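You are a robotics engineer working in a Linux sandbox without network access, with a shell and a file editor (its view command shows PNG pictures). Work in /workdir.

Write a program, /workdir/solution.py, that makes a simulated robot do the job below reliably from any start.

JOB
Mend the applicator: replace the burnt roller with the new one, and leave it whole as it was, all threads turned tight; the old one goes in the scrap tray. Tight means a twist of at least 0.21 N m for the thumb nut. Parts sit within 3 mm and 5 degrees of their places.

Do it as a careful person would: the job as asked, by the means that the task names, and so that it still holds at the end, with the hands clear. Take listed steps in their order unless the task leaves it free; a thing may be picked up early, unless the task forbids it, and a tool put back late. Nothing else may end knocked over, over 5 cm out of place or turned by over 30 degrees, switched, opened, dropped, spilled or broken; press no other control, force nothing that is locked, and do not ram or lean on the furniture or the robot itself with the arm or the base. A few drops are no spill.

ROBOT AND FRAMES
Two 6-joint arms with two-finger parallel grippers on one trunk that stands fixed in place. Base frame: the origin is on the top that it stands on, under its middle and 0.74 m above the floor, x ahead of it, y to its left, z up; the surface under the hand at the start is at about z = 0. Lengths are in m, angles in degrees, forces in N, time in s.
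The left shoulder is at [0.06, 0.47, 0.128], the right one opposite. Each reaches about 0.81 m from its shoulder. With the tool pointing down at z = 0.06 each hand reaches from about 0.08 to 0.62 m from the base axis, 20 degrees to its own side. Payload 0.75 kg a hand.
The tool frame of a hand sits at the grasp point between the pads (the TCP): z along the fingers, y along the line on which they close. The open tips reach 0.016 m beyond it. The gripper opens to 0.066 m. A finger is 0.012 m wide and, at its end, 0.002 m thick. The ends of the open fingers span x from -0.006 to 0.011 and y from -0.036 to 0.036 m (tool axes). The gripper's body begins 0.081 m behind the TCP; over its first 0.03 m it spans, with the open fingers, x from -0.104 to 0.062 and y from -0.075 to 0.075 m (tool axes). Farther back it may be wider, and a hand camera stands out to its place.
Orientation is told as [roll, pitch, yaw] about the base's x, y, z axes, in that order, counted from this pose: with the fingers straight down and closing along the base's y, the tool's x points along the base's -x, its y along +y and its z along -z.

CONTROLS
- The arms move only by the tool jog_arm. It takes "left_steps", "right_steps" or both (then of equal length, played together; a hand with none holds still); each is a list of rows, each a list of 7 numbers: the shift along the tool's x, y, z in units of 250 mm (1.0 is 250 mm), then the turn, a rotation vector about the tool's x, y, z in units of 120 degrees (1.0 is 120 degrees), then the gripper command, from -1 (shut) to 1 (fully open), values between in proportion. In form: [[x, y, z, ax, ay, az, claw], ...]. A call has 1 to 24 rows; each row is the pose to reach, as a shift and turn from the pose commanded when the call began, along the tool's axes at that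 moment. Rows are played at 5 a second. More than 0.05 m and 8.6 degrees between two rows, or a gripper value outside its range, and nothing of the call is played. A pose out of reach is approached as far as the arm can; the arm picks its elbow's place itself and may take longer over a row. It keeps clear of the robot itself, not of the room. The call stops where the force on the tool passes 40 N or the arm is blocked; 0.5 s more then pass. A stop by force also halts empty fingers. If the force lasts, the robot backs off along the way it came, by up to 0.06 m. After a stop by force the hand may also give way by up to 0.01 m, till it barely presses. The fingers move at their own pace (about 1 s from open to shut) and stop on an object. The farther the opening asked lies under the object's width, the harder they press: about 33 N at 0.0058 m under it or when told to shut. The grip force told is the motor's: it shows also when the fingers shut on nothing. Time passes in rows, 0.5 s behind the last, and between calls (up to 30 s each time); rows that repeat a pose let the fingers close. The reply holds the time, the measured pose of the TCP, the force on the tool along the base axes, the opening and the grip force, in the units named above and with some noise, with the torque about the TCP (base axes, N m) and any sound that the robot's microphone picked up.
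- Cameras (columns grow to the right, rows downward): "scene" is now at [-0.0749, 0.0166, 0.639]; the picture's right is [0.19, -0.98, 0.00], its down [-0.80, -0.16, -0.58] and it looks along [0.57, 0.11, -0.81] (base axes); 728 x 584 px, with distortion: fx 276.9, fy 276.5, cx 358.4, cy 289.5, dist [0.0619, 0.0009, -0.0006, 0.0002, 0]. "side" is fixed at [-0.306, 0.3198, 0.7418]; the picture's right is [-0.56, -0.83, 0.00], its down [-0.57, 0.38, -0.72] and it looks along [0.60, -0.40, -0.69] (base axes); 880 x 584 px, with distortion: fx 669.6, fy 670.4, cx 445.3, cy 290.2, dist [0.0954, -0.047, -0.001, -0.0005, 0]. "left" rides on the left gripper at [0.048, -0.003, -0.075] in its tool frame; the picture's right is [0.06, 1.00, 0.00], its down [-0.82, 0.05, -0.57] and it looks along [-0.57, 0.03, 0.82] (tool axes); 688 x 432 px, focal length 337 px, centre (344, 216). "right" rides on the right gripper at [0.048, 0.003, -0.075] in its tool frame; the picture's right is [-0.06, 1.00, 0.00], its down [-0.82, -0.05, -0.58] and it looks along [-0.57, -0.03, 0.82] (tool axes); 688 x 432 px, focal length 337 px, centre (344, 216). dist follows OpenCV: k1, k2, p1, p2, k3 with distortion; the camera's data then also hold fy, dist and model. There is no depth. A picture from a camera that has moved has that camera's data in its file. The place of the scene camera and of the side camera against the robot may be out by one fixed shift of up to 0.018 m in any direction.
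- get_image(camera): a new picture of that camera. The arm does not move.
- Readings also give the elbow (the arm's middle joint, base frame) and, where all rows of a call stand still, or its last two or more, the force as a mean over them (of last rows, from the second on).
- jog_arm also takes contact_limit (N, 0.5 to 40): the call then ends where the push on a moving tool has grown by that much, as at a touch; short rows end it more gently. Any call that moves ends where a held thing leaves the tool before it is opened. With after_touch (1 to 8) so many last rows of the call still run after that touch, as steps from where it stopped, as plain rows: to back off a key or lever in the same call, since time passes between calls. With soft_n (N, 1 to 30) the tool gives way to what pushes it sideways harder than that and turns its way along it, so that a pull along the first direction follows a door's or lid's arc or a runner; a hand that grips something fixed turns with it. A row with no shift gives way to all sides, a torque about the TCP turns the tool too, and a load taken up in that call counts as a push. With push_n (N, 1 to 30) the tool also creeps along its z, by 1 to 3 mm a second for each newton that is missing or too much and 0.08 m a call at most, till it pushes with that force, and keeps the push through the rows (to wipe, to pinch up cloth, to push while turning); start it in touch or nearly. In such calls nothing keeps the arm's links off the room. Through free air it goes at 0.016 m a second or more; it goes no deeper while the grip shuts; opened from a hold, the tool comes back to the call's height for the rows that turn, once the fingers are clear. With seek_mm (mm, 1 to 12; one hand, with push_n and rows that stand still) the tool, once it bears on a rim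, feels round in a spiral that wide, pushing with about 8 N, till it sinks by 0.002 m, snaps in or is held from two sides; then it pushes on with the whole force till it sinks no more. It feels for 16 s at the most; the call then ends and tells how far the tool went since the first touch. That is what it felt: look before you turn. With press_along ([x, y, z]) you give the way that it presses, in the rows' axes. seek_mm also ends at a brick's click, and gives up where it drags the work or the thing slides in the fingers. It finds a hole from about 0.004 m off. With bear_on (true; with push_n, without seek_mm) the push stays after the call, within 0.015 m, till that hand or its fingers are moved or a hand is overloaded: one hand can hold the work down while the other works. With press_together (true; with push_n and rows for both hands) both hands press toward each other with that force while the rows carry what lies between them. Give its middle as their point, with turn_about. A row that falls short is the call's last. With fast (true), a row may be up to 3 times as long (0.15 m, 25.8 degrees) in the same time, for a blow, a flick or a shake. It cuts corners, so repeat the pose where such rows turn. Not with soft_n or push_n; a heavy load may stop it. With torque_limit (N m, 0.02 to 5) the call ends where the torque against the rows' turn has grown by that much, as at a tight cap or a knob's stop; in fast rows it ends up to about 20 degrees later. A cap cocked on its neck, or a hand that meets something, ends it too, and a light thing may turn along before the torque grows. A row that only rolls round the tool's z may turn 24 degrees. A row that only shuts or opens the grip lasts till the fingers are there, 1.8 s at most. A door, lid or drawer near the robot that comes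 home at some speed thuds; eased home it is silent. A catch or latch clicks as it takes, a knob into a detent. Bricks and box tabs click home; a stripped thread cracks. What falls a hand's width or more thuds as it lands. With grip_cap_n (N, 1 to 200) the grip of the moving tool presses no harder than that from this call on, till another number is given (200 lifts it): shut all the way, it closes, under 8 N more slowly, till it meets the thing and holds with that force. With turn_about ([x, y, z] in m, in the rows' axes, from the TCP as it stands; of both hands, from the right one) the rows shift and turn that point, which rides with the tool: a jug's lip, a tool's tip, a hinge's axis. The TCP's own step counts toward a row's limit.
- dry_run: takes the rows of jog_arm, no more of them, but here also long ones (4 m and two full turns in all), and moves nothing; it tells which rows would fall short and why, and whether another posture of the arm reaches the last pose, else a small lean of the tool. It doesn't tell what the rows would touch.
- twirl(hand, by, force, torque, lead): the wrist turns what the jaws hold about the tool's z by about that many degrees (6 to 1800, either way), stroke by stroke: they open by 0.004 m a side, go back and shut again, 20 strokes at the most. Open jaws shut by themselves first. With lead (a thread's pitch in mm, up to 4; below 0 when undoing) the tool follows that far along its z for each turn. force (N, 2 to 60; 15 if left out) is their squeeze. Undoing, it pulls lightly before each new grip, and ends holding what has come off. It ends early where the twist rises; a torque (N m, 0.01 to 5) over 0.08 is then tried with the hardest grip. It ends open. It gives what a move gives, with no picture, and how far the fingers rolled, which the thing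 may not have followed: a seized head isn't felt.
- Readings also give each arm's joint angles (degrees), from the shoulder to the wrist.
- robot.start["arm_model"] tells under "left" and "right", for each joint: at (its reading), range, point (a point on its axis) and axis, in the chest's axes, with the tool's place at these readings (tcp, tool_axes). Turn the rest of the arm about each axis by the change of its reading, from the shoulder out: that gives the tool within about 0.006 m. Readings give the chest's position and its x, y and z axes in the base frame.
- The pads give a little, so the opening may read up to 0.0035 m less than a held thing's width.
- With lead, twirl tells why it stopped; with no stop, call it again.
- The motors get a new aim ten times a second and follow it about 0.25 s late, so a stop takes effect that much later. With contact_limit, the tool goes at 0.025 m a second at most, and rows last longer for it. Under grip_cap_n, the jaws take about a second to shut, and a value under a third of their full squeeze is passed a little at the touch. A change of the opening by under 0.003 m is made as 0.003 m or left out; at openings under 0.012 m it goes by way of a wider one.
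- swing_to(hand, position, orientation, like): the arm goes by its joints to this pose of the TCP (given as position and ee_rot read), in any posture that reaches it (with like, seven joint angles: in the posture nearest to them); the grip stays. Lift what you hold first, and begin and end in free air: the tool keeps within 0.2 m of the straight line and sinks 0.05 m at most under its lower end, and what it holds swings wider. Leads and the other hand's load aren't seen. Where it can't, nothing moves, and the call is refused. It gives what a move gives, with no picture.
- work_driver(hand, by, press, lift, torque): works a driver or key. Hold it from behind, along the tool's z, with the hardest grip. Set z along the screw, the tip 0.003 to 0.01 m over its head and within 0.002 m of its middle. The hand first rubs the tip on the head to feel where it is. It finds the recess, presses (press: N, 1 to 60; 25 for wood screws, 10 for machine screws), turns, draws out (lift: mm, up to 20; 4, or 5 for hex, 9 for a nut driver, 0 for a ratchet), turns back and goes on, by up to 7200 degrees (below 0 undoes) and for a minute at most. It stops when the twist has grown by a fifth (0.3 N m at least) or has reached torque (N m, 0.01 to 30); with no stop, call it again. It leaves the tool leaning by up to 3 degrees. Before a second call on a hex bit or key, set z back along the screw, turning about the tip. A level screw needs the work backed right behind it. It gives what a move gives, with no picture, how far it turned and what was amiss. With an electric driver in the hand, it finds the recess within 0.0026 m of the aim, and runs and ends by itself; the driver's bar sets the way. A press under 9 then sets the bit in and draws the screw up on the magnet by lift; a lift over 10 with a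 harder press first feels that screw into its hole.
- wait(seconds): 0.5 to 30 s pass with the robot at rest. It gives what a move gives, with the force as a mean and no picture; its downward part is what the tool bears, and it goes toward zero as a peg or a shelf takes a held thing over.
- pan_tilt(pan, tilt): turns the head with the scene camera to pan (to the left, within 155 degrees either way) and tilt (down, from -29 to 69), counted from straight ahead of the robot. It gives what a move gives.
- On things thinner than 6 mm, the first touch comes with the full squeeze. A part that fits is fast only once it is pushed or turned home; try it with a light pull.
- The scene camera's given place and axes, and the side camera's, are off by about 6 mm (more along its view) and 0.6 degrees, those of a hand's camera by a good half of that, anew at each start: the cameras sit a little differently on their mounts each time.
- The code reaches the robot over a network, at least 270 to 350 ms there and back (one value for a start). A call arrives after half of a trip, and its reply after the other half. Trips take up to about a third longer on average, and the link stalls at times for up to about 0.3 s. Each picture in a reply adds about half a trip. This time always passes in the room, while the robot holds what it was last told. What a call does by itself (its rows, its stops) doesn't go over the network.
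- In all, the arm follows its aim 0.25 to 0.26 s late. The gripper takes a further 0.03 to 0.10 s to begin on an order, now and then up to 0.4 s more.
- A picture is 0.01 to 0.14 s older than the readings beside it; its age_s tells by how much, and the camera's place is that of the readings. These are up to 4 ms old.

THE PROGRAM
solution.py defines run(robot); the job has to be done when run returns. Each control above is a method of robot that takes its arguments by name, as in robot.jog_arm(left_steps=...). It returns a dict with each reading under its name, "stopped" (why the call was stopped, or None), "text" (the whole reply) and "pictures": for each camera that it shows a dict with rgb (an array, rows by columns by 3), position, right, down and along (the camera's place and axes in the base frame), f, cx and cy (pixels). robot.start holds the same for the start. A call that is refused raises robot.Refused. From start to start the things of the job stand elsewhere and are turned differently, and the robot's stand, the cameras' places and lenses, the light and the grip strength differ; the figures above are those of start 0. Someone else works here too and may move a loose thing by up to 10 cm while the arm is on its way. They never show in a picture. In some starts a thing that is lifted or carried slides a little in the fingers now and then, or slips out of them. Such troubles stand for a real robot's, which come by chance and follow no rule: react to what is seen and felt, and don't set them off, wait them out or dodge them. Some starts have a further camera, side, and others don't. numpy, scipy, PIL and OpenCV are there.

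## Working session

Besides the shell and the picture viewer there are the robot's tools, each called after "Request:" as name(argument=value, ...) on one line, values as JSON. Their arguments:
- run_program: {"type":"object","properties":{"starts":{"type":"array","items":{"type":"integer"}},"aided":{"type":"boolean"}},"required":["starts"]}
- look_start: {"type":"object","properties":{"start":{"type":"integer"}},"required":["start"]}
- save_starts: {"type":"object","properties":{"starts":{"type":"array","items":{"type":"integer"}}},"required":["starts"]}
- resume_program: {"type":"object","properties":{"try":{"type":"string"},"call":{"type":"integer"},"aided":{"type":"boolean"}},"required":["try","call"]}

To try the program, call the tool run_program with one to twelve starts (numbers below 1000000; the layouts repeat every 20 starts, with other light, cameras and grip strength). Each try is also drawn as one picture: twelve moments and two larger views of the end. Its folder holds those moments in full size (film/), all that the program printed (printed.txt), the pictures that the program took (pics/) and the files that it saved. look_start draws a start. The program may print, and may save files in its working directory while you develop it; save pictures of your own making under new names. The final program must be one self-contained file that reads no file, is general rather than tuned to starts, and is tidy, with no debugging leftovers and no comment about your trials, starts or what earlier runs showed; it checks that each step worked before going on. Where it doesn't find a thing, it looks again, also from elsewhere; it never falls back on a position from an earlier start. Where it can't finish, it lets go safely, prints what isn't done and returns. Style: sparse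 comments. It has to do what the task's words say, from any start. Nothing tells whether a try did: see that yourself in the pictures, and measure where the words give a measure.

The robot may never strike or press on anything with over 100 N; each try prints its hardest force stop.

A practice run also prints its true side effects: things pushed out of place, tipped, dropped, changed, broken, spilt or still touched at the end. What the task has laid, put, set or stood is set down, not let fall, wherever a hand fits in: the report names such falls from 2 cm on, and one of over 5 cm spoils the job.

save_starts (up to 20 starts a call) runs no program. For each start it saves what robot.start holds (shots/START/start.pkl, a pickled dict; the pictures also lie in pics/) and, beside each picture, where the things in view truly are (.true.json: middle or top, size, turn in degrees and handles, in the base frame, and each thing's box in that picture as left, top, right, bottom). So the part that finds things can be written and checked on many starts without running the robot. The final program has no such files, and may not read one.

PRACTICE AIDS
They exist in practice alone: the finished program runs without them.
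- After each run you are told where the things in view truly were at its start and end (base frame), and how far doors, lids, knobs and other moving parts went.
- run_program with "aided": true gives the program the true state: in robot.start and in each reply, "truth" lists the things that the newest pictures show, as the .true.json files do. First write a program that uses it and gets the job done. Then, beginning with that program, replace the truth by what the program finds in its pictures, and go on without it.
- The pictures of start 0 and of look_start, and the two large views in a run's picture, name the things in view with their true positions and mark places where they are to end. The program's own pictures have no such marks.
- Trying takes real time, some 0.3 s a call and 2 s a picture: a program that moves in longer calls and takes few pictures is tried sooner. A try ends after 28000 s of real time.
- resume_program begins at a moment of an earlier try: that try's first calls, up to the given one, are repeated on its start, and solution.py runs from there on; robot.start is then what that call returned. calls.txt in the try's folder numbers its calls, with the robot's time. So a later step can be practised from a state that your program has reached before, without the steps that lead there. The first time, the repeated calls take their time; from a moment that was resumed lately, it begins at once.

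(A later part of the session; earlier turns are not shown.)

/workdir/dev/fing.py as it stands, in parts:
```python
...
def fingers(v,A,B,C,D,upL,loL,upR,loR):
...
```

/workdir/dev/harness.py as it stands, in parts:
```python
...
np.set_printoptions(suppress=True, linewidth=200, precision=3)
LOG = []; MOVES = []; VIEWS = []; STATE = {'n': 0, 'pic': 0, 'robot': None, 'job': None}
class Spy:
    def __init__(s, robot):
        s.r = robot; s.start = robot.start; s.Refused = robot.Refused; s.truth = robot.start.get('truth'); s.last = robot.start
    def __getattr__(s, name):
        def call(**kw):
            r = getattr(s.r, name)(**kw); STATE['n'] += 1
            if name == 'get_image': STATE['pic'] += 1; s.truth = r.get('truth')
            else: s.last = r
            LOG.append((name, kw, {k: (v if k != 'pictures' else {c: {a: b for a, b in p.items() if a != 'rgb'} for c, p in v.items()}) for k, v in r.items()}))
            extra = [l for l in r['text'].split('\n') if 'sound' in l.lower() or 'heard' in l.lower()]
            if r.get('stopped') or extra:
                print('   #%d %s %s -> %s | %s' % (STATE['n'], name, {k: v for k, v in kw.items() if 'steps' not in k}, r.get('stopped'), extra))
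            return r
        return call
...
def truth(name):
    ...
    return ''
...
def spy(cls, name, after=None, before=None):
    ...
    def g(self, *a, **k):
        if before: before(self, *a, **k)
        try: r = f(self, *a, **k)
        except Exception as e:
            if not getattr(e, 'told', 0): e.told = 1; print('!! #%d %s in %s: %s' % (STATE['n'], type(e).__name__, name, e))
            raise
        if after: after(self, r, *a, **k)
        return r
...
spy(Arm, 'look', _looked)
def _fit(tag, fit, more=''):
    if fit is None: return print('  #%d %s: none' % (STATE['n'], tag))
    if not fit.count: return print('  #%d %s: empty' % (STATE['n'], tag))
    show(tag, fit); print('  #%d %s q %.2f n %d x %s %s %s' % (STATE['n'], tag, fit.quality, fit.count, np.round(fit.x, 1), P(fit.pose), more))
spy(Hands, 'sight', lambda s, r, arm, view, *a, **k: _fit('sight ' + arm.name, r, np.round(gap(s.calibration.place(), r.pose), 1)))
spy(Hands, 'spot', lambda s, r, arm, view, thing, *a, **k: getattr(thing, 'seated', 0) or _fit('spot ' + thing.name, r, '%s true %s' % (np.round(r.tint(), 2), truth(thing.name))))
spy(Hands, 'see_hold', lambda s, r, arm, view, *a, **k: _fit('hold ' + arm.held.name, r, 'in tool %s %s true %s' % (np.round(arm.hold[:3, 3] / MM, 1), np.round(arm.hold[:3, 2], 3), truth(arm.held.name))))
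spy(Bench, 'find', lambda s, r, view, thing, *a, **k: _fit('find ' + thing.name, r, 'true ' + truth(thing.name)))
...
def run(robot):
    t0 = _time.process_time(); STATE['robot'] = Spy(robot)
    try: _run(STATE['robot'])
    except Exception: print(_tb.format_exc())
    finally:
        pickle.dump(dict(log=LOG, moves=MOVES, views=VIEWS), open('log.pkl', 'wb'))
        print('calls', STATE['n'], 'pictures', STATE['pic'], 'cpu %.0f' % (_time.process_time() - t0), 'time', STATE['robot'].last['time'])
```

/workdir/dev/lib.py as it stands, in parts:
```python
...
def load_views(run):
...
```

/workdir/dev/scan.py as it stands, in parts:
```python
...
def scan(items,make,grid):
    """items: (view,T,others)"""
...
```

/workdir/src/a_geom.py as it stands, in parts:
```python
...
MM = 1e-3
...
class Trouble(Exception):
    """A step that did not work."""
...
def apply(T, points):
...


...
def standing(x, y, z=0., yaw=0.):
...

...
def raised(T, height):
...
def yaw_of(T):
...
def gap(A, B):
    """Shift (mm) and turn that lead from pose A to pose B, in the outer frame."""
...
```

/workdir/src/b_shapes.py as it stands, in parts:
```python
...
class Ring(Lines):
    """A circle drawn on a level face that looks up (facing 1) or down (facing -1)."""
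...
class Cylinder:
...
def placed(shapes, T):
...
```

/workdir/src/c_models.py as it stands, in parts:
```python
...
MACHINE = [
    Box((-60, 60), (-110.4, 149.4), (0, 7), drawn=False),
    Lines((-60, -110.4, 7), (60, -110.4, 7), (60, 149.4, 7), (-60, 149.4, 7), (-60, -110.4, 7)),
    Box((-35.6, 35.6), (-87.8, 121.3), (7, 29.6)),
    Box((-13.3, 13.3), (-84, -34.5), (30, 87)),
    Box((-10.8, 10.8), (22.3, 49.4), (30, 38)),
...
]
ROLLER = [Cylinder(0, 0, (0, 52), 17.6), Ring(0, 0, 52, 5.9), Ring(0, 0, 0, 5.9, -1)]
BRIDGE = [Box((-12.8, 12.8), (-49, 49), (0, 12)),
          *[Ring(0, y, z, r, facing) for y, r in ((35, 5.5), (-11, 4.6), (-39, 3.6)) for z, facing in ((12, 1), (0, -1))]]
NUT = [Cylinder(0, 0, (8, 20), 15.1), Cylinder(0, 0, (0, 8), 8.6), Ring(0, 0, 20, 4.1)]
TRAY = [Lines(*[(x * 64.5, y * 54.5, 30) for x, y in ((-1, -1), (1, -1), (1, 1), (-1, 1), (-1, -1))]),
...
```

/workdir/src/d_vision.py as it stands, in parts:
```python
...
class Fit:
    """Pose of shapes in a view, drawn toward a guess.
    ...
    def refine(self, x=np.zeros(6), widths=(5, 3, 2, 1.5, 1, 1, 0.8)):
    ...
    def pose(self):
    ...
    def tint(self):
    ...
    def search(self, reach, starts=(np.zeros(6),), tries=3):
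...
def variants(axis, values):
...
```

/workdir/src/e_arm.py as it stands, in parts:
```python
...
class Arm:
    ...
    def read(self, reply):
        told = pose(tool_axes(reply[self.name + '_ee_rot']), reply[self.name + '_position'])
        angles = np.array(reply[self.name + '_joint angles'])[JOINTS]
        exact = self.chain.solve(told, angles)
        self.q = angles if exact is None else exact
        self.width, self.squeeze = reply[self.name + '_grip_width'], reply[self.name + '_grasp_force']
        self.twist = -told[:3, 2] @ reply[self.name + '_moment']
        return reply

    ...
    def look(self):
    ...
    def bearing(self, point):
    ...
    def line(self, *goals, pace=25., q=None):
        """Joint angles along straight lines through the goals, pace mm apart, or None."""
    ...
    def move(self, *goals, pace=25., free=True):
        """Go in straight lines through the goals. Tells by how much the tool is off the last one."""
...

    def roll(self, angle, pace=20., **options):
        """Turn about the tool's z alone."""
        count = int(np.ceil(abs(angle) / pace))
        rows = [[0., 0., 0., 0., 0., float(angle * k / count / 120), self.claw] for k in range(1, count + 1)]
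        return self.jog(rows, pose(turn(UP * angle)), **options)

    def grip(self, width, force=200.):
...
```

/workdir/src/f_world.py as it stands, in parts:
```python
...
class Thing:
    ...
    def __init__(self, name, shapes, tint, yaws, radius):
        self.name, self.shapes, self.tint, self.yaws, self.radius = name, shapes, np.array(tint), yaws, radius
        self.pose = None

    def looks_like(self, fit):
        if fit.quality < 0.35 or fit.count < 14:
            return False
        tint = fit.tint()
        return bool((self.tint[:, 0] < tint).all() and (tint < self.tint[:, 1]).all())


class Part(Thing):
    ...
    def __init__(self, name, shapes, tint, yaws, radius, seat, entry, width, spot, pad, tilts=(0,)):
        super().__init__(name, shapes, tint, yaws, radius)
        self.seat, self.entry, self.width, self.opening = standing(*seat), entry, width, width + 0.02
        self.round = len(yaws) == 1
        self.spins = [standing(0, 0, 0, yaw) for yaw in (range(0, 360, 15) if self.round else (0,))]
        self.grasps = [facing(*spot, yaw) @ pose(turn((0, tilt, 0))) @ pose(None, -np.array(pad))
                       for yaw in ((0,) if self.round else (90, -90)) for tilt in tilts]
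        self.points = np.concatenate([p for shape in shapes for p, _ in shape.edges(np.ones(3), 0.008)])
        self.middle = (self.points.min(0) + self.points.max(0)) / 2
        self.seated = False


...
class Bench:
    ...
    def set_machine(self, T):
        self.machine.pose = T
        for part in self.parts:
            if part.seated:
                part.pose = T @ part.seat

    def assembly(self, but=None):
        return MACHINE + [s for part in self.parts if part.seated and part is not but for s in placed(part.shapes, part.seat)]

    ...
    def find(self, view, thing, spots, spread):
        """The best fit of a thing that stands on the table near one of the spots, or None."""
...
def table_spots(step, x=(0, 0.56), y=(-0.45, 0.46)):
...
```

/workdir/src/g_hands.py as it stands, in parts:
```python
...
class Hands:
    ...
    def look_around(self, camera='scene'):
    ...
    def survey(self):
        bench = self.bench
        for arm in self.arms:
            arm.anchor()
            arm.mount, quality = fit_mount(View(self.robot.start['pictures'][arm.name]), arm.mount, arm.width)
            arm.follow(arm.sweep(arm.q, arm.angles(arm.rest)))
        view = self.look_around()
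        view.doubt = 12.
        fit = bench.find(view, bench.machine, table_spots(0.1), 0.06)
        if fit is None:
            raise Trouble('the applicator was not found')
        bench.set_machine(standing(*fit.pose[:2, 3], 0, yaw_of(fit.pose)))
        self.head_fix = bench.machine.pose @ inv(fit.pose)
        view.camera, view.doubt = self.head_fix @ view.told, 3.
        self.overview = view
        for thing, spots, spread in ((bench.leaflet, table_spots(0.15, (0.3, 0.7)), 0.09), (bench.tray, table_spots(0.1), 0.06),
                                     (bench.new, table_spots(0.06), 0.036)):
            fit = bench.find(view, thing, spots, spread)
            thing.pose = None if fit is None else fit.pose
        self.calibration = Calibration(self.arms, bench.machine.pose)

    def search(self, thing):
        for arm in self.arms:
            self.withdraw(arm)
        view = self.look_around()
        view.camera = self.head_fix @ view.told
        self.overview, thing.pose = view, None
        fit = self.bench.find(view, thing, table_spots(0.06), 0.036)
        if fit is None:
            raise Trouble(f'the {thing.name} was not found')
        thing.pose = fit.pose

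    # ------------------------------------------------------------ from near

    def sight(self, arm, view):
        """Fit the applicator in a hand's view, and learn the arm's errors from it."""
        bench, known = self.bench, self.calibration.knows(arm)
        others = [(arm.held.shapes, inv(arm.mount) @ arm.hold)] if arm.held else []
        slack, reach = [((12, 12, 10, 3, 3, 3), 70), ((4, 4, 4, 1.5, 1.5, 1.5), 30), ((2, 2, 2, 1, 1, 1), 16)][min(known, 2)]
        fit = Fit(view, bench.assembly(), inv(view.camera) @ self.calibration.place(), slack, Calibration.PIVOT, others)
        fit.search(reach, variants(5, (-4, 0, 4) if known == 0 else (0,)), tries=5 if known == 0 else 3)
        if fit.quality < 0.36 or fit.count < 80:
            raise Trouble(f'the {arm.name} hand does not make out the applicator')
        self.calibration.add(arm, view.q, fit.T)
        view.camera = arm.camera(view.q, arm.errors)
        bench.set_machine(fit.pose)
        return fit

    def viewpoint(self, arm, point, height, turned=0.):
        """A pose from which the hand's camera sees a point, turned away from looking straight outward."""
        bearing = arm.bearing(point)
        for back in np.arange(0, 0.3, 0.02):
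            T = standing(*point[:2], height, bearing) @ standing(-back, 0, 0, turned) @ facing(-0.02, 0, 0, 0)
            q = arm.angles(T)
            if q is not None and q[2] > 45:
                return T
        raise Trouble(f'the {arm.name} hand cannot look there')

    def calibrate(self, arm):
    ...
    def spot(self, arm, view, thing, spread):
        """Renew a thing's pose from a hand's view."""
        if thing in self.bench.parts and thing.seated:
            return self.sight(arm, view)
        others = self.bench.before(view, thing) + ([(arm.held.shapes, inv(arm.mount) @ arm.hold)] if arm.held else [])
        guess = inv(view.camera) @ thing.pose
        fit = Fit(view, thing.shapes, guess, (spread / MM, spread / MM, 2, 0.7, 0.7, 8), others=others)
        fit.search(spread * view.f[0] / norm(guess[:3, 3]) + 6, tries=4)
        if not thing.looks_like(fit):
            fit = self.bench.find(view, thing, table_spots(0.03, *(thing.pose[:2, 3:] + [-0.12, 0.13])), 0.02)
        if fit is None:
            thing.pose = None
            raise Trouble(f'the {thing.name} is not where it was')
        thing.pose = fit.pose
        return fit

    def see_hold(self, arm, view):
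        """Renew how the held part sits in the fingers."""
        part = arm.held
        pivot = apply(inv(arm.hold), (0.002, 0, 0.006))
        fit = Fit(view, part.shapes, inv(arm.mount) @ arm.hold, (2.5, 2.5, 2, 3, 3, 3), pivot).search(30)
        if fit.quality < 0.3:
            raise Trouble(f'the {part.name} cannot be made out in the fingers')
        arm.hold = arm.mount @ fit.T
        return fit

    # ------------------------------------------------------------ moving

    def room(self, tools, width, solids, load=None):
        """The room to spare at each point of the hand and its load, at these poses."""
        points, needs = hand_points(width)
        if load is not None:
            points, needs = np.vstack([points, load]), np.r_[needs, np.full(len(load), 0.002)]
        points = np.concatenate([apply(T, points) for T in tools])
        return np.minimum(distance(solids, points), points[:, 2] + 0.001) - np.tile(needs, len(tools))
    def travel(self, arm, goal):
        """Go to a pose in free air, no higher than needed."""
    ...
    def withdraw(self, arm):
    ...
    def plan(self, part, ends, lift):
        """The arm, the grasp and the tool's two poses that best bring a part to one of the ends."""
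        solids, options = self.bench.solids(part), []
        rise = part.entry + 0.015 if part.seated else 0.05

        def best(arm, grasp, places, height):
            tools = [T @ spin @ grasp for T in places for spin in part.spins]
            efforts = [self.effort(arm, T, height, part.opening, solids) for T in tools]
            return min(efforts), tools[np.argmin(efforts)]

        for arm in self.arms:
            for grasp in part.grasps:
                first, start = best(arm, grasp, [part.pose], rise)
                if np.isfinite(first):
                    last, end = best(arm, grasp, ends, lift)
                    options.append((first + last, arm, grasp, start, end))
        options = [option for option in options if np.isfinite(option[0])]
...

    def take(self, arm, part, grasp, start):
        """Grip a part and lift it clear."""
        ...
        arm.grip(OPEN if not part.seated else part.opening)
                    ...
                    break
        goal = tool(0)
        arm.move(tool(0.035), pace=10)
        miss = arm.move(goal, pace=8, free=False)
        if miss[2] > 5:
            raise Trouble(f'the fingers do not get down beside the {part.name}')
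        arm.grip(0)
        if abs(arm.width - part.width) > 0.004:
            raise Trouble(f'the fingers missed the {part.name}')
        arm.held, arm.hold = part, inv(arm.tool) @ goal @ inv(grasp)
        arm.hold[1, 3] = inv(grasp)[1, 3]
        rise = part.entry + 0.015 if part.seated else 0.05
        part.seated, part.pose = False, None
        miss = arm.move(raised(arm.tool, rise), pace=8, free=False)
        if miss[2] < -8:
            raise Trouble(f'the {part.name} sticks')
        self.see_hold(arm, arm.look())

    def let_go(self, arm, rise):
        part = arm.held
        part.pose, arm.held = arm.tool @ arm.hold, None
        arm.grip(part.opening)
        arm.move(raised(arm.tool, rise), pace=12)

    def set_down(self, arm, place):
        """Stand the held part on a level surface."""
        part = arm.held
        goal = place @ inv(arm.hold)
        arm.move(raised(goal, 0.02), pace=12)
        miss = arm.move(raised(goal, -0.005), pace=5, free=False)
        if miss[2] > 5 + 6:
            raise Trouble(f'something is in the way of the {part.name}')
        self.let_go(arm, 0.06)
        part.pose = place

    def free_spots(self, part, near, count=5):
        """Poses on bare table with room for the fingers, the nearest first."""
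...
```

View /workdir/dev/m.png

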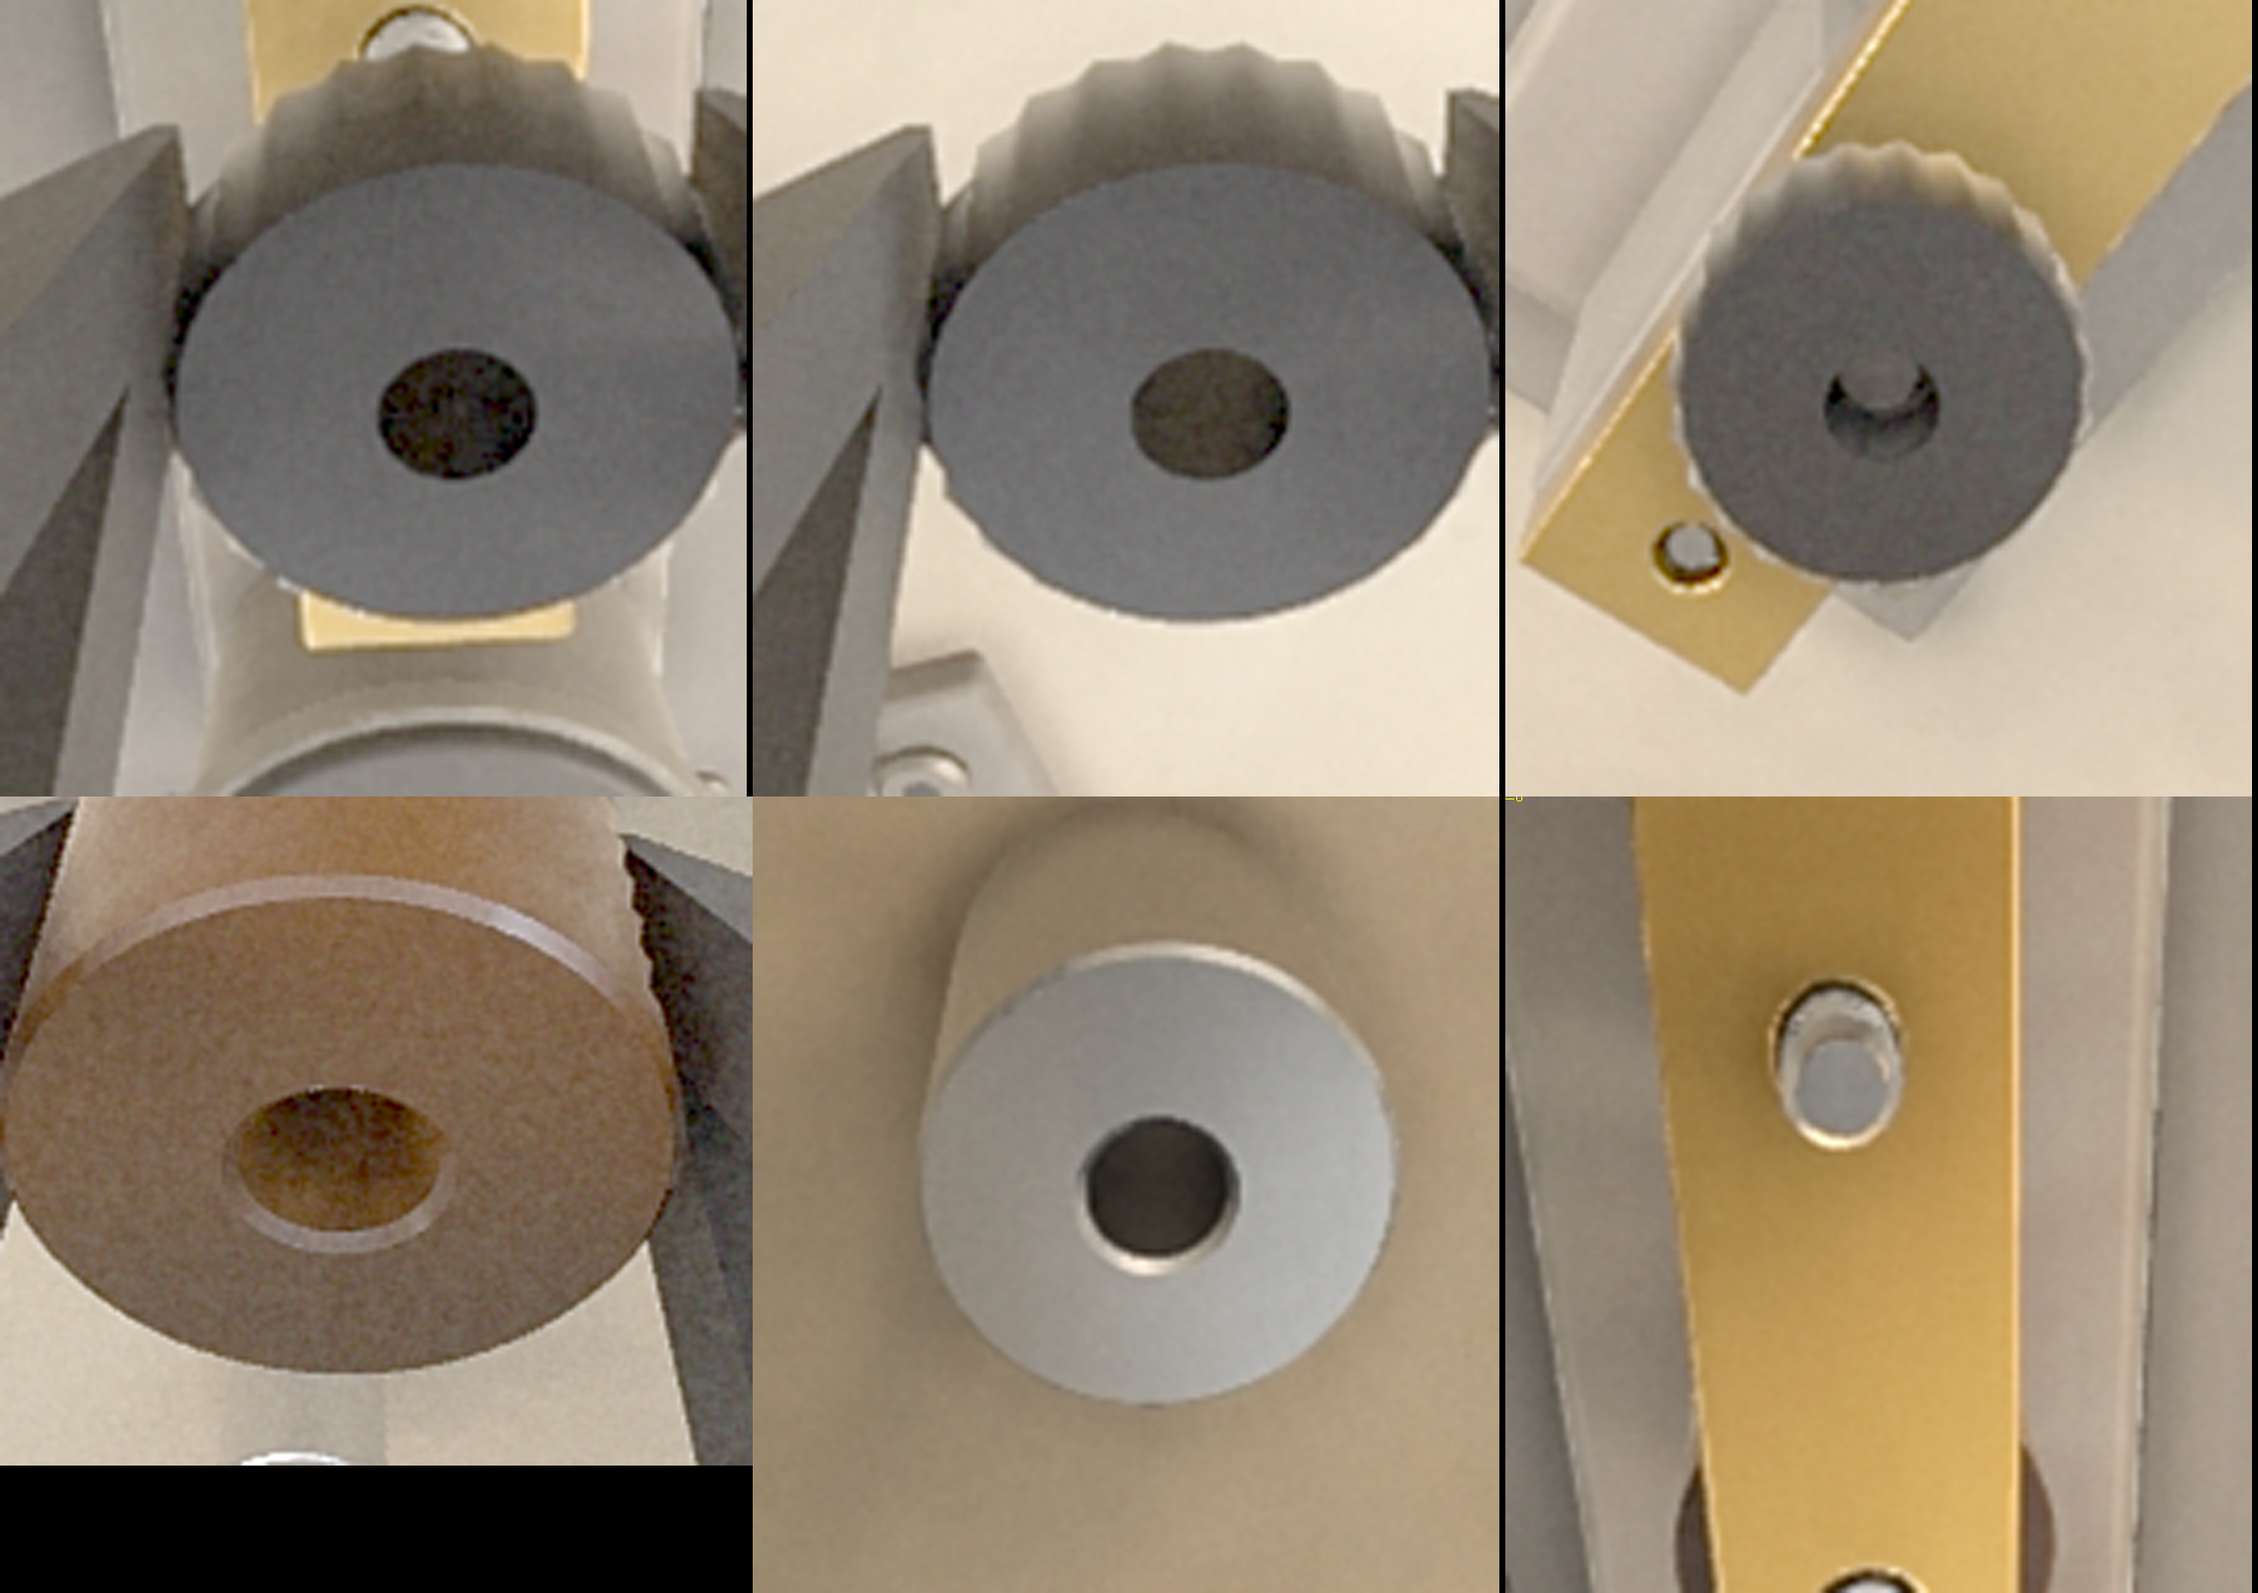

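```bash
cd /workdir/dev && cat > t_dims.py <<'E'
from scan import *
import itertools
P=lambda *a:list(itertools.product(*a)); ar=np.arange
items=[]
base=MACHINE+placed(BRIDGE,standing(0,-.035,.087))+placed(ROLLER,standing(0,0,.034))
hide=[Cylinder(0,-46,(107,118.5),14.5,drawn=False)]
for run,ns in (('016_start0',(9,11,14)),('015_start4',(9,11,14)),('015_start2',(9,11,14)),('015_start16',(9,11,14))):
    V={v.n:v for v in load_views(run)}
    for n in ns:
        v=V[n]; c=[t for t in v.truth if t['name']=='burnt roller'][0]['centre']
        f=Fit(v,base+hide,inv(v.camera)@standing(c[0],c[1]),(4,4,3,1,1,1),(0,-.02,.08)).search(30); print(run,n,round(f.quality,2),f.x.round(1))
        items.append((v,f.T,[(hide,f.T)]))
print('top',scan([(v,T,[]) for v,T,o in items],lambda z,r:[Ring(0,-46,z,r)],P(ar(117,121,.25),ar(14.4,15.8,.1))))
print('hole',scan([(v,T,[]) for v,T,o in items],lambda z,r:[Ring(0,-46,z,r)],P(ar(117,121,.25),ar(3.6,4.8,.1))))
print('low',scan(items,lambda z,r:[Ring(0,-46,z,r)],P(ar(105,109.5,.25),ar(14.6,16.2,.2))))
V={v.n:v for v in load_views('016_start0')}
for n in (83,85):
    v=V[n]
    for z0 in (6,6.5,7,7.5,8):
      for r in (15.3,15.5,15.7):
        S=[Cylinder(0,0,(z0,19.3),r,drawn=False),Ring(0,0,z0,r),Ring(0,0,20,15.1),Ring(0,0,20,4.2)]
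        f=Fit(v,S,inv(v.mount)@v.hold,(2.5,2.5,2,3,3,3),(0,0,.014)).search(20); print(n,z0,r,round(f.quality,2),f.x.round(1))
    break
for n in (118,120):
    v=V[n]
    for c in (.6,.8,1,1.2):
      for b in (5.3,5.5):
        S=[Cylinder(0,0,(c,52-c),18),Ring(0,0,52,18-c),Ring(0,0,52,b+c),Ring(0,0,52-c,b)]
        f=Fit(v,S,inv(v.mount)@v.hold,(2.5,2.5,2,3,3,3),(0,0,.035)).search(20); print(n,c,b,round(f.quality,2),f.x.round(1))
    break
E
python3 t_dims.py | sed 's/np.float64//g'
```

```text
016_start0 9 0.66 [ 0.2 -3.8 -0.8  0.4 -0.3  0.6]
016_start0 11 0.6 [-2.9 -5.5 -0.7 -0.3  0.   0.5]
016_start0 14 0.58 [-3.  -6.2 -0.3 -0.2  0.4  0.6]
015_start4 9 0.65 [-1.6 -0.7 -0.3  0.4 -0.  -0.7]
015_start4 11 0.56 [-2.3 -2.3 -0.4  0.3  0.1 -0.3]Traceback (most recent call last):
  File "/workdir/dev/t_dims.py", line 10, in <module>
    v=V[n]; c=[t for t in v.truth if t['name']=='burnt roller'][0]['centre']
      ~^^^
KeyError: 14
```

```bash
cd /workdir/dev && sed -i "s/    for n in ns:/    for n in [k for k in V if 8<k<17]:/" t_dims.py && python3 t_dims.py | sed 's/np.float64//g'
```

```text
016_start0 9 0.66 [ 0.2 -3.8 -0.8  0.4 -0.3  0.6]
016_start0 11 0.6 [-2.9 -5.5 -0.7 -0.3  0.   0.5]
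016_start0 14 0.58 [-3.  -6.2 -0.3 -0.2  0.4  0.6]
015_start4 9 0.65 [-1.6 -0.7 -0.3  0.4 -0.  -0.7]
015_start4 11 0.56 [-2.3 -2.3 -0.4  0.3  0.1 -0.3]
015_start4 13 0.54 [-2.2 -2.7 -0.1 -0.3  0.1 -0.5]
015_start4 15 0.5 [-2.3 -2.9  0.1 -0.7 -0.  -0.6]
015_start2 9 0.54 [ 2.7  2.7 -0.4  0.3  0.3  0.2]
015_start2 11 0.48 [ 1.4 -0.5  0.6 -0.1  0.2  0.4]
015_start2 13 0.49 [ 1.4  0.2  0.3 -0.3  0.   0.2]
015_start2 15 0.48 [ 1.6  0.3  0.6 -0.3  0.4  0.2]
015_start16 9 0.56 [-1.9  1.4 -0.   0.2  0.1 -0.9]
015_start16 11 0.51 [-3.2  0.2  0.4 -0.6  0.2 -0.7]
015_start16 13 0.49 [-3.2  0.7  0.2 -0.8  0.  -1. ]
015_start16 15 0.48 [-2.9  0.5  0.6 -0.8  0.2 -0.9]
top [(((117.5), (15.5)), (0.42)), (((117.5), (15.6)), (0.42)), (((117.8), (15.4)), (0.42)), (((117.8), (15.5)), (0.42))]
hole [(((118.8), (4.3)), (0.43)), (((118.8), (4.2)), (0.43)), (((118.5), (4.3)), (0.43)), (((118.5), (4.2)), (0.43))]
low [(((109.0), (15.2)), (0.33)), (((109.2), (15.2)), (0.33)), (((108.8), (15.2)), (0.33)), (((108.5), (15.2)), (0.32))]
83 6 15.3 0.8 [-0.1  0.1 -0.6 -0.4  0.5  0. ]
83 6 15.5 0.78 [ 0.1  0.1 -0.8 -0.3  0.1  0. ]
83 6 15.7 0.77 [ 0.4  0.1 -1.2 -0.1 -0.4  0. ]
83 6.5 15.3 0.8 [-0.4  0.1 -0.2 -0.4  1.1  0. ]
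83 6.5 15.5 0.8 [-0.2  0.1 -0.5 -0.3  0.7  0. ]
83 6.5 15.7 0.78 [ 0.2  0.1 -0.9 -0.1  0.   0. ]
83 7 15.3 0.8 [-0.8  0.1  0.2 -0.3  1.7 -0. ]
83 7 15.5 0.8 [-0.4  0.1 -0.2 -0.2  1.1 -0. ]
83 7 15.7 0.8 [-0.1  0.1 -0.6 -0.3  0.5 -0. ]
83 7.5 15.3 0.79 [-1.   0.1  0.5 -0.4  2.1 -0. ]
83 7.5 15.5 0.8 [-0.7  0.1  0.1 -0.3  1.6 -0. ]
83 7.5 15.7 0.8 [-0.4  0.1 -0.3 -0.3  1.  -0. ]
83 8 15.3 0.77 [-1.3  0.1  0.9 -0.4  2.6 -0. ]
83 8 15.5 0.78 [-0.9  0.1  0.4 -0.4  2.  -0. ]
83 8 15.7 0.77 [-0.6  0.1  0.  -0.4  1.4  0. ]
118 0.6 5.3 0.73 [-1.2 -0.1 -0.1  0.2 -0.8 -0. ]
118 0.6 5.5 0.78 [-1.2 -0.1 -0.1  0.2 -0.7 -0. ]
118 0.8 5.3 0.78 [-1.4 -0.1  0.2  0.2 -0.9 -0. ]
118 0.8 5.5 0.77 [-1.4 -0.1  0.1  0.2 -0.8 -0. ]
118 1 5.3 0.76 [-1.6 -0.1  0.5  0.2 -1.  -0. ]
118 1 5.5 0.67 [-1.6 -0.2  0.4  0.4 -1.   0. ]
118 1.2 5.3 0.65 [-1.5 -0.1  0.6  0.2 -0.6 -0. ]
118 1.2 5.5 0.62 [-1.5 -0.1  0.6  0.2 -0.6 -0. ]
```

```bash
cd /workdir && python3 - <<'E'
p='src/c_models.py'; s=open(p).read()
s=s.replace("ROLLER = [Cylinder(0, 0, (0, 52), 17.6), Ring(0, 0, 52, 5.9), Ring(0, 0, 0, 5.9, -1)]",
"""ROLLER = [Cylinder(0, 0, (0.8, 51.2), 18), Ring(0, 0, 52, 17.2), Ring(0, 0, 52, 6.2), Ring(0, 0, 51.25, 5.4),
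          Ring(0, 0, 0, 6.2, -1)]""")
s=s.replace("NUT = [Cylinder(0, 0, (8, 20), 15.1), Cylinder(0, 0, (0, 8), 8.6), Ring(0, 0, 20, 4.1)]",
"NUT = [Cylinder(0, 0, (6, 20), 15.2), Cylinder(0, 0, (0, 6), 8.6), Ring(0, 0, 20, 4.25), Ring(0, 0, 0, 4.25, -1)]")
open(p,'w').write(s)

p='src/e_arm.py'; s=open(p).read()
s=s.replace("""        self.twist = -told[:3, 2] @ reply[self.name + '_moment']
""","""        self.support, self.twist = reply[self.name + '_force'][2], -told[:3, 2] @ reply[self.name + '_moment']
""")
s=s.replace('''    def roll(self, angle''','''    def rise(self, height, pace=12.):
        """Go straight up, as far as the arm reaches. Tells by how much the tool falls short."""
        for share in np.arange(1, 0, -0.1):
            if self.line(raised(self.tool, height * share), pace=pace):
                return -self.move(raised(self.tool, height * share), pace=pace, free=False)[2] * MM
        return 0.

    def lower(self, goal, start, step, push):
        """Come down on the goal's vertical in steps till the tool bears on something. Tells how far above the goal."""
        free = max(self.support, 4.)
        for height in np.arange(start - step, -0.012, -step):
            miss = self.move(raised(goal, height), free=False)
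            if self.support > free + push or miss[2] > 3 + push / 2:
                break
        return self.tool[2, 3] - goal[2, 3]

    def roll(self, angle''')
open(p,'w').write(s)

p='src/f_world.py'; s=open(p).read()
s=s.replace("        self.pose = None\n","        self.pose, self.last_seen, self.seated = None, None, False\n",1)
s=s.replace('''        self.middle = (self.points.min(0) + self.points.max(0)) / 2
        self.seated = False
''','''        self.rise = 0.  # how far above its seat it rests

    @property
    def rest(self):
        return raised(self.seat, self.rise)
''')
s=s.replace("part.pose = T @ part.seat","part.pose = T @ part.rest").replace("placed(part.shapes, part.seat)","placed(part.shapes, part.rest)")
s=s.replace('''    def looks_like(self, fit):''','''    def lose(self):
        if self.pose is not None:
            self.last_seen = self.pose[:3, 3]
        self.pose, self.seated = None, False

    def looks_like(self, fit):''')
open(p,'w').write(s)

p='src/g_hands.py'; s=open(p).read()
a=s.index("    def search(self, thing):"); b=s.index("    # ------------------------------------------------------------ from near")
s=s[:a]+'''    def search(self, thing):
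        for arm in self.arms:
            self.withdraw(arm)
        view = self.look_around()
        view.camera = self.head_fix @ view.told
        self.overview = view
        fit = self.bench.find(view, thing, table_spots(0.06), 0.036)
        if fit is not None:
            thing.pose = fit.pose
            return
        arm = self.nearest_arm()
        self.travel(arm, self.viewpoint(arm, apply(self.bench.machine.pose, (0, -0.02, 0)), 0.17, 30))
        view = arm.look()
        self.sight(arm, view)
        if thing in self.bench.parts and self.on_pins(view, thing) is not None:
            thing.seated = True
            self.sight(arm, view)
            return
        raise Trouble(f'the {thing.name} was not found')

    def nearest_arm(self):
        stud = (self.bench.machine.pose @ self.bench.nut.seat)[:3, 3]
        return min(self.arms, key=lambda arm: norm(arm.shoulder - stud))

'''+s[b:]
s=s.replace('''    def viewpoint(self''','''    def on_pins(self, view, part):
        """How far above its seat a part is seen, or None."""
        machine = inv(view.camera) @ self.bench.machine.pose
        fit = Fit(view, part.shapes, machine @ part.seat, (0.4, 0.4, 8, 0.5, 0.5, 0.5), others=[(self.bench.assembly(part), machine)])
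        for height in np.arange(0, 11, 2.5):
            fit.refine(np.eye(6)[2] * height, widths=(3, 2, 1.5, 1, 1))
        self.last = fit
        return fit.x[2] * MM if part.looks_like(fit) else None

    def viewpoint(self''')
s=s.replace("        if thing in self.bench.parts and thing.seated:","        if thing.seated:")
s=s.replace("            thing.pose = None\n            raise Trouble(f'the {thing.name} is not where","            thing.lose()\n            raise Trouble(f'the {thing.name} is not where")
a=s.index("    def see_hold("); b=s.index("    # ------------------------------------------------------------ moving")
s=s[:a]+'''    def see_hold(self, arm, view):
        """Renew how the held part sits in the fingers. It is taken to have tipped only if that fits clearly better."""
        shapes, pads = placed(arm.held.shapes, arm.hold), (0.002, 0, 0.006)
        level = Fit(view, shapes, inv(arm.mount), (3, 0.7, 3, 0.5, 0.5, 1.5), pads).search(30)
        tipped = Fit(view, shapes, inv(arm.mount), (5, 0.7, 5, 1.5, 8, 1.5), pads).search(40, variants(4, (-8, 0, 8)))
        fit = tipped if tipped.quality > level.quality + 0.07 else level
        if fit.quality < 0.35:
            raise Trouble(f'the {arm.held.name} cannot be made out in the fingers')
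        arm.hold = arm.mount @ fit.T @ arm.hold
        return fit

'''+s[b:]
s=s.replace("rise = part.entry + 0.015 if part.seated else 0.05\n\n        def best","rise = part.entry - part.rise + 0.02 if part.seated else 0.05\n\n        def best")
a=s.index("        goal = tool(0)\n"); b=s.index("    def free_spots(")
s=s[:a]+'''        goal = tool(0)
        arm.move(tool(0.035), pace=10)
        if arm.move(tool(0.012), pace=8, free=False)[2] > 5 or arm.move(goal, pace=4, free=False)[2] > 5:
            raise Trouble(f'the fingers do not get down beside the {part.name}')
        arm.grip(0)
        if abs(arm.width - part.width) > 0.004:
            raise Trouble(f'the fingers missed the {part.name}')
        arm.held, arm.hold = part, inv(arm.tool) @ goal @ inv(grasp)
        arm.hold[1, 3] = inv(grasp)[1, 3]
        rise = part.entry - part.rise + 0.02 if part.seated else 0.05
        part.lose()
        if arm.rise(rise, pace=8) > 0.013:
            raise Trouble(f'the {part.name} sticks')
        self.see_hold(arm, arm.look())

    def let_go(self, arm, rise):
        part = arm.held
        part.pose, arm.held = arm.tool @ arm.hold, None
        arm.grip(part.opening)
        arm.rise(rise)

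    def set_down(self, arm, place):
        """Stand the held part on a level surface."""
        part = arm.held
        goal = place @ inv(arm.hold)
        arm.move(raised(goal, 0.02), pace=12)
        arm.move(raised(goal, 0.006), pace=5, free=False)
        height = arm.lower(goal, 0.006, 0.002, 4)
        if abs(height) > 0.006:
            raise Trouble(f'the {part.name} does not come to rest where it should')
        self.let_go(arm, 0.06)
        part.pose = place

'''+s[b:]
open(p,'w').write(s)
E
cat > src/h_job.py <<'E'


# ---------------------------------------------------------------- the job

STROKE = 220.
FEED = 0.00125 * STROKE / 360  # the nut's travel in one stroke
THREAD = 0.008  # how high above its seat the nut comes free
TIGHT = 0.38  # as the wrist reads it, friction included


class Job(Hands):
    def __init__(self, robot):
        super().__init__(robot)
        self.scrapped = self.loose = self.tight = False

    # ------------------------------------------------------------ the thread

    def on_nut(self, arm, wrist, height=0.):
        """The tool over the seated nut, with the last joint at this angle."""
        T = raised(self.bench.machine.pose @ self.bench.nut.rest, height)
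        return standing(*T[:3, 3], arm.bearing(T[:3, 3]) + arm.side * wrist) @ self.bench.nut.grasps[0]

    def see_nut(self, arm, wrist):
        nut = self.bench.nut
        self.calibrate(arm)
        arm.grip(nut.opening)
        self.travel(arm, self.on_nut(arm, wrist, 0.04))
        view = arm.look()
        self.sight(arm, view)
        rise = self.on_pins(view, nut)
        if rise is None:
            nut.lose()
            raise Trouble('the thumb nut is not on its stud')
        nut.rise = float(np.clip(rise, 0, THREAD))

    def grip_nut(self, arm, wrist, force):
        goal = self.on_nut(arm, wrist)
        if (np.abs(gap(arm.tool, goal)[:3]) > (1.5, 1.5, 2.5)).any():
            arm.move(raised(goal, 0.012), pace=10)
            arm.move(goal, pace=4)
        arm.grip(0, force)
        if abs(arm.width - self.bench.nut.width) > 0.004:
            raise Trouble('the fingers missed the thumb nut')

    def strokes(self, arm, way, count, force, **options):
        """Turn the nut down (way 1) or up (way -1). Tells whether it met its stop."""
        nut, wrist = self.bench.nut, way * arm.side * STROKE / 2
        for stroke in range(count):
            if stroke:
                arm.roll(-way * STROKE)
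            self.grip_nut(arm, wrist, force)
            stopped = arm.roll(way * STROKE, **options)
            arm.grip(nut.opening - 0.006)
            nut.rise = float(np.clip(nut.rise - way * FEED, 0, THREAD))
            if stopped:
                break
        arm.rise(0.03)
        return bool(stopped)

    def unscrew(self):
        arm, nut = self.nearest_arm(), self.bench.nut
        wrist = -arm.side * STROKE / 2
        self.see_nut(arm, wrist)
        self.strokes(arm, -1, int((THREAD - nut.rise) / FEED) + 2, 25)
        self.see_nut(arm, wrist)
        if nut.rise < THREAD - 0.0012:
            raise Trouble('the thumb nut is not loose')
        self.loose, nut.rise = True, THREAD

    def screw(self):
        arm, nut = self.nearest_arm(), self.bench.nut
        wrist = arm.side * STROKE / 2
        self.see_nut(arm, wrist)
        self.strokes(arm, 1, int(nut.rise / FEED) + 3, 15, torque_limit=0.1)
        self.see_nut(arm, wrist / 2)
        if nut.rise > 0.0012:
            raise Trouble('the thumb nut is not down')
        self.grip_nut(arm, wrist / 2, 200)
        for _ in range(40):
            arm.roll(2)
            if arm.twist > TIGHT:
                self.tight = True
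                break
        arm.grip(nut.opening)
        arm.rise(0.04)

    # ------------------------------------------------------------ the parts

    def fetch(self, part, ends, lift):
        plan = self.plan(part, ends, lift)
        if plan is None:
            raise Trouble(f'no hand can move the {part.name}')
        arm, grasp, start, end = plan
        self.take(arm, part, grasp, start)
        return arm, end @ inv(grasp)

    def park(self, part):
        near = 0.7 * self.bench.machine.pose[:2, 3] + 0.3 * self.nearest_arm().shoulder[:2]
        arm, place = self.fetch(part, self.free_spots(part, near), 0.06)
        self.travel(arm, raised(place @ inv(arm.hold), 0.06))
        self.see_hold(arm, arm.look())
        self.set_down(arm, place)

    def scrap(self):
        tray, part = self.bench.tray, self.bench.old
        arm, place = self.fetch(part, [raised(tray.pose, 0.004)], 0.07)
        for spread in (0.025, 0.008):
            place = standing(*tray.pose[:2, 3], tray.pose[2, 3] + 0.004, yaw_of(place))
            self.travel(arm, raised(place @ inv(arm.hold), 0.07))
            view = arm.look()
            self.see_hold(arm, view)
            self.spot(arm, view, tray, spread)
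        self.set_down(arm, standing(*tray.pose[:2, 3], tray.pose[2, 3] + 0.004, yaw_of(place)))
        self.scrapped = True

    def mount(self, part):
        bench = self.bench
        part.rise = THREAD if part is bench.nut else 0.
        entry = part.entry - part.rise
        arm, place = self.fetch(part, [bench.machine.pose @ part.rest], entry + 0.02)
        spin = standing(0, 0, 0, yaw_of(place) - yaw_of(bench.machine.pose) if part.round else 0)

        def tool(height=0.):
            return raised(bench.machine.pose @ part.rest @ spin @ inv(arm.hold), height)

        self.travel(arm, tool(entry + 0.02))
        for attempt in range(6):
            view = arm.look()
            self.see_hold(arm, view)
            self.sight(arm, view)
            for _ in range(4):
                arm.move(tool(entry + 0.011), pace=5)
                if norm(arm.move(tool(entry + 0.004), pace=4)[:2]) < 0.7:
                    break
                arm.move(tool(entry + 0.018), pace=8)
            else:
                arm.move(tool(entry + 0.004), pace=4)
            if arm.lower(tool(), entry + 0.004, 0.003, 9) < 0.003:
                break
            arm.rise(tool(entry + 0.02)[2, 3] - arm.tool[2, 3], pace=8)
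        else:
            raise Trouble(f'the {part.name} does not go on')
        self.let_go(arm, 0.05)
        part.seated = True
        view = arm.look()
        self.sight(arm, view)
        rise = self.on_pins(view, part)

    # ------------------------------------------------------------ order of work

    def next_step(self):
        bench = self.bench
        if self.calibration is None:
            return self.survey,
        for thing in (bench.tray, *bench.parts):
            if thing.pose is None:
                return self.search, thing
        if not self.scrapped:
            if bench.nut.seated:
                return (self.park, bench.nut) if self.loose else (self.unscrew,)
            return (self.park, bench.bridge) if bench.bridge.seated else (self.scrap,)
        for part in (bench.new, bench.bridge, bench.nut):
            if not part.seated:
                return self.mount, part
        return None if self.tight else (self.screw,)

    def recover(self, trouble):
        for arm in self.arms:
            if arm.held and not isinstance(trouble, Slip):
                raise trouble
            arm.held = None
            if norm(gap(arm.tool, arm.rest)[:3]) > 40:
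                arm.grip(max(arm.width + 0.015, 0.04))
                arm.rise(0.05)

    def do(self):
        troubles = 0
        while troubles < 5 and (step := self.next_step()):
            try:
                step[0](*step[1:])
            except Trouble as trouble:
                print(trouble)
                troubles += 1
                self.recover(trouble)
        for arm in self.arms:
            self.withdraw(arm)


def run(robot):
    Job(robot).do()
E
python3 - <<'E'
p='/workdir/dev/harness.py'; s=open(p).read()
s=s.replace("def _fit(tag","""spy(Arm, 'roll', lambda arm, r, a, *b, **k: (abs(a) < 50 or k or 0) and print('   #%d roll %.0f q7 %.1f twist %.2f w %.1f %s' % (STATE['n'], a, arm.q[5], arm.twist, arm.width / MM, P(arm.tool))))
spy(Arm, 'lower', lambda arm, r, *a, **k: print('  #%d lower ends %.1f above' % (STATE['n'], r / MM)))
spy(Hands, 'on_pins', lambda s, r, view, part: _fit('on_pins ' + part.name, s.last, '%s -> %s true %s' % (s.last.count and np.round(s.last.tint(), 2), r, truth(part.name))))
def _fit(tag""")
s=s.replace("np.round(arm.hold[:3, 2], 3), truth(arm.held.name))))","np.round(arm.hold[:3, 2], 3), truth(arm.held.name)) + ' is ' + P(arm.tool @ arm.hold)))")
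s=s.replace("print('  #%d %s q %.2f n %d x %s %s %s' % (STATE['n'], tag, fit.quality, fit.count, np.round(fit.x, 1), P(fit.pose), more))","print('  #%d %s q %.2f n %d x %s %s %s' % (STATE['n'], tag, fit.quality, fit.count, np.round(fit.x, 1), '' if tag.startswith('hold') else P(fit.pose), more))")
s=s.replace("        print('calls', STATE['n']","        print('\\n'.join(NOTES)); print('.' * 10)\n        print('calls', STATE['n']")
s=s.replace("e.told = 1; print('!! #%d %s in %s: %s' % (STATE['n'], type(e).__name__, name, e))","e.told = 1; NOTES.append('!! #%d %s in %s: %s' % (STATE['n'], type(e).__name__, name, e)); print(NOTES[-1])")
s=s.replace("LOG = []; MOVES","NOTES = []; LOG = []; MOVES")
# send the long log to a file so that the run's reply stays short
s=s.replace("class Spy:","""import builtins as _b
_out = open('detail.txt', 'w')
def print(*a, both=False):
    _b.print(*a, file=_out, flush=True)
    if both: _b.print(*a)
class Spy:""")
s=s.replace("except Exception: print(_tb.format_exc())","except Exception as e: print(_tb.format_exc()); NOTES.append('CRASH %r' % e)")
s=s.replace("print('\\n'.join(NOTES)); print('.' * 10)","print('\\n'.join(NOTES), both=True)")
s=s.replace("'time', STATE['robot'].last['time'])","'time', STATE['robot'].last['time'], both=True)")
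open(p,'w').write(s)
E
dev/build.sh dev/harness.py
```

```text
1432 solution.py
```

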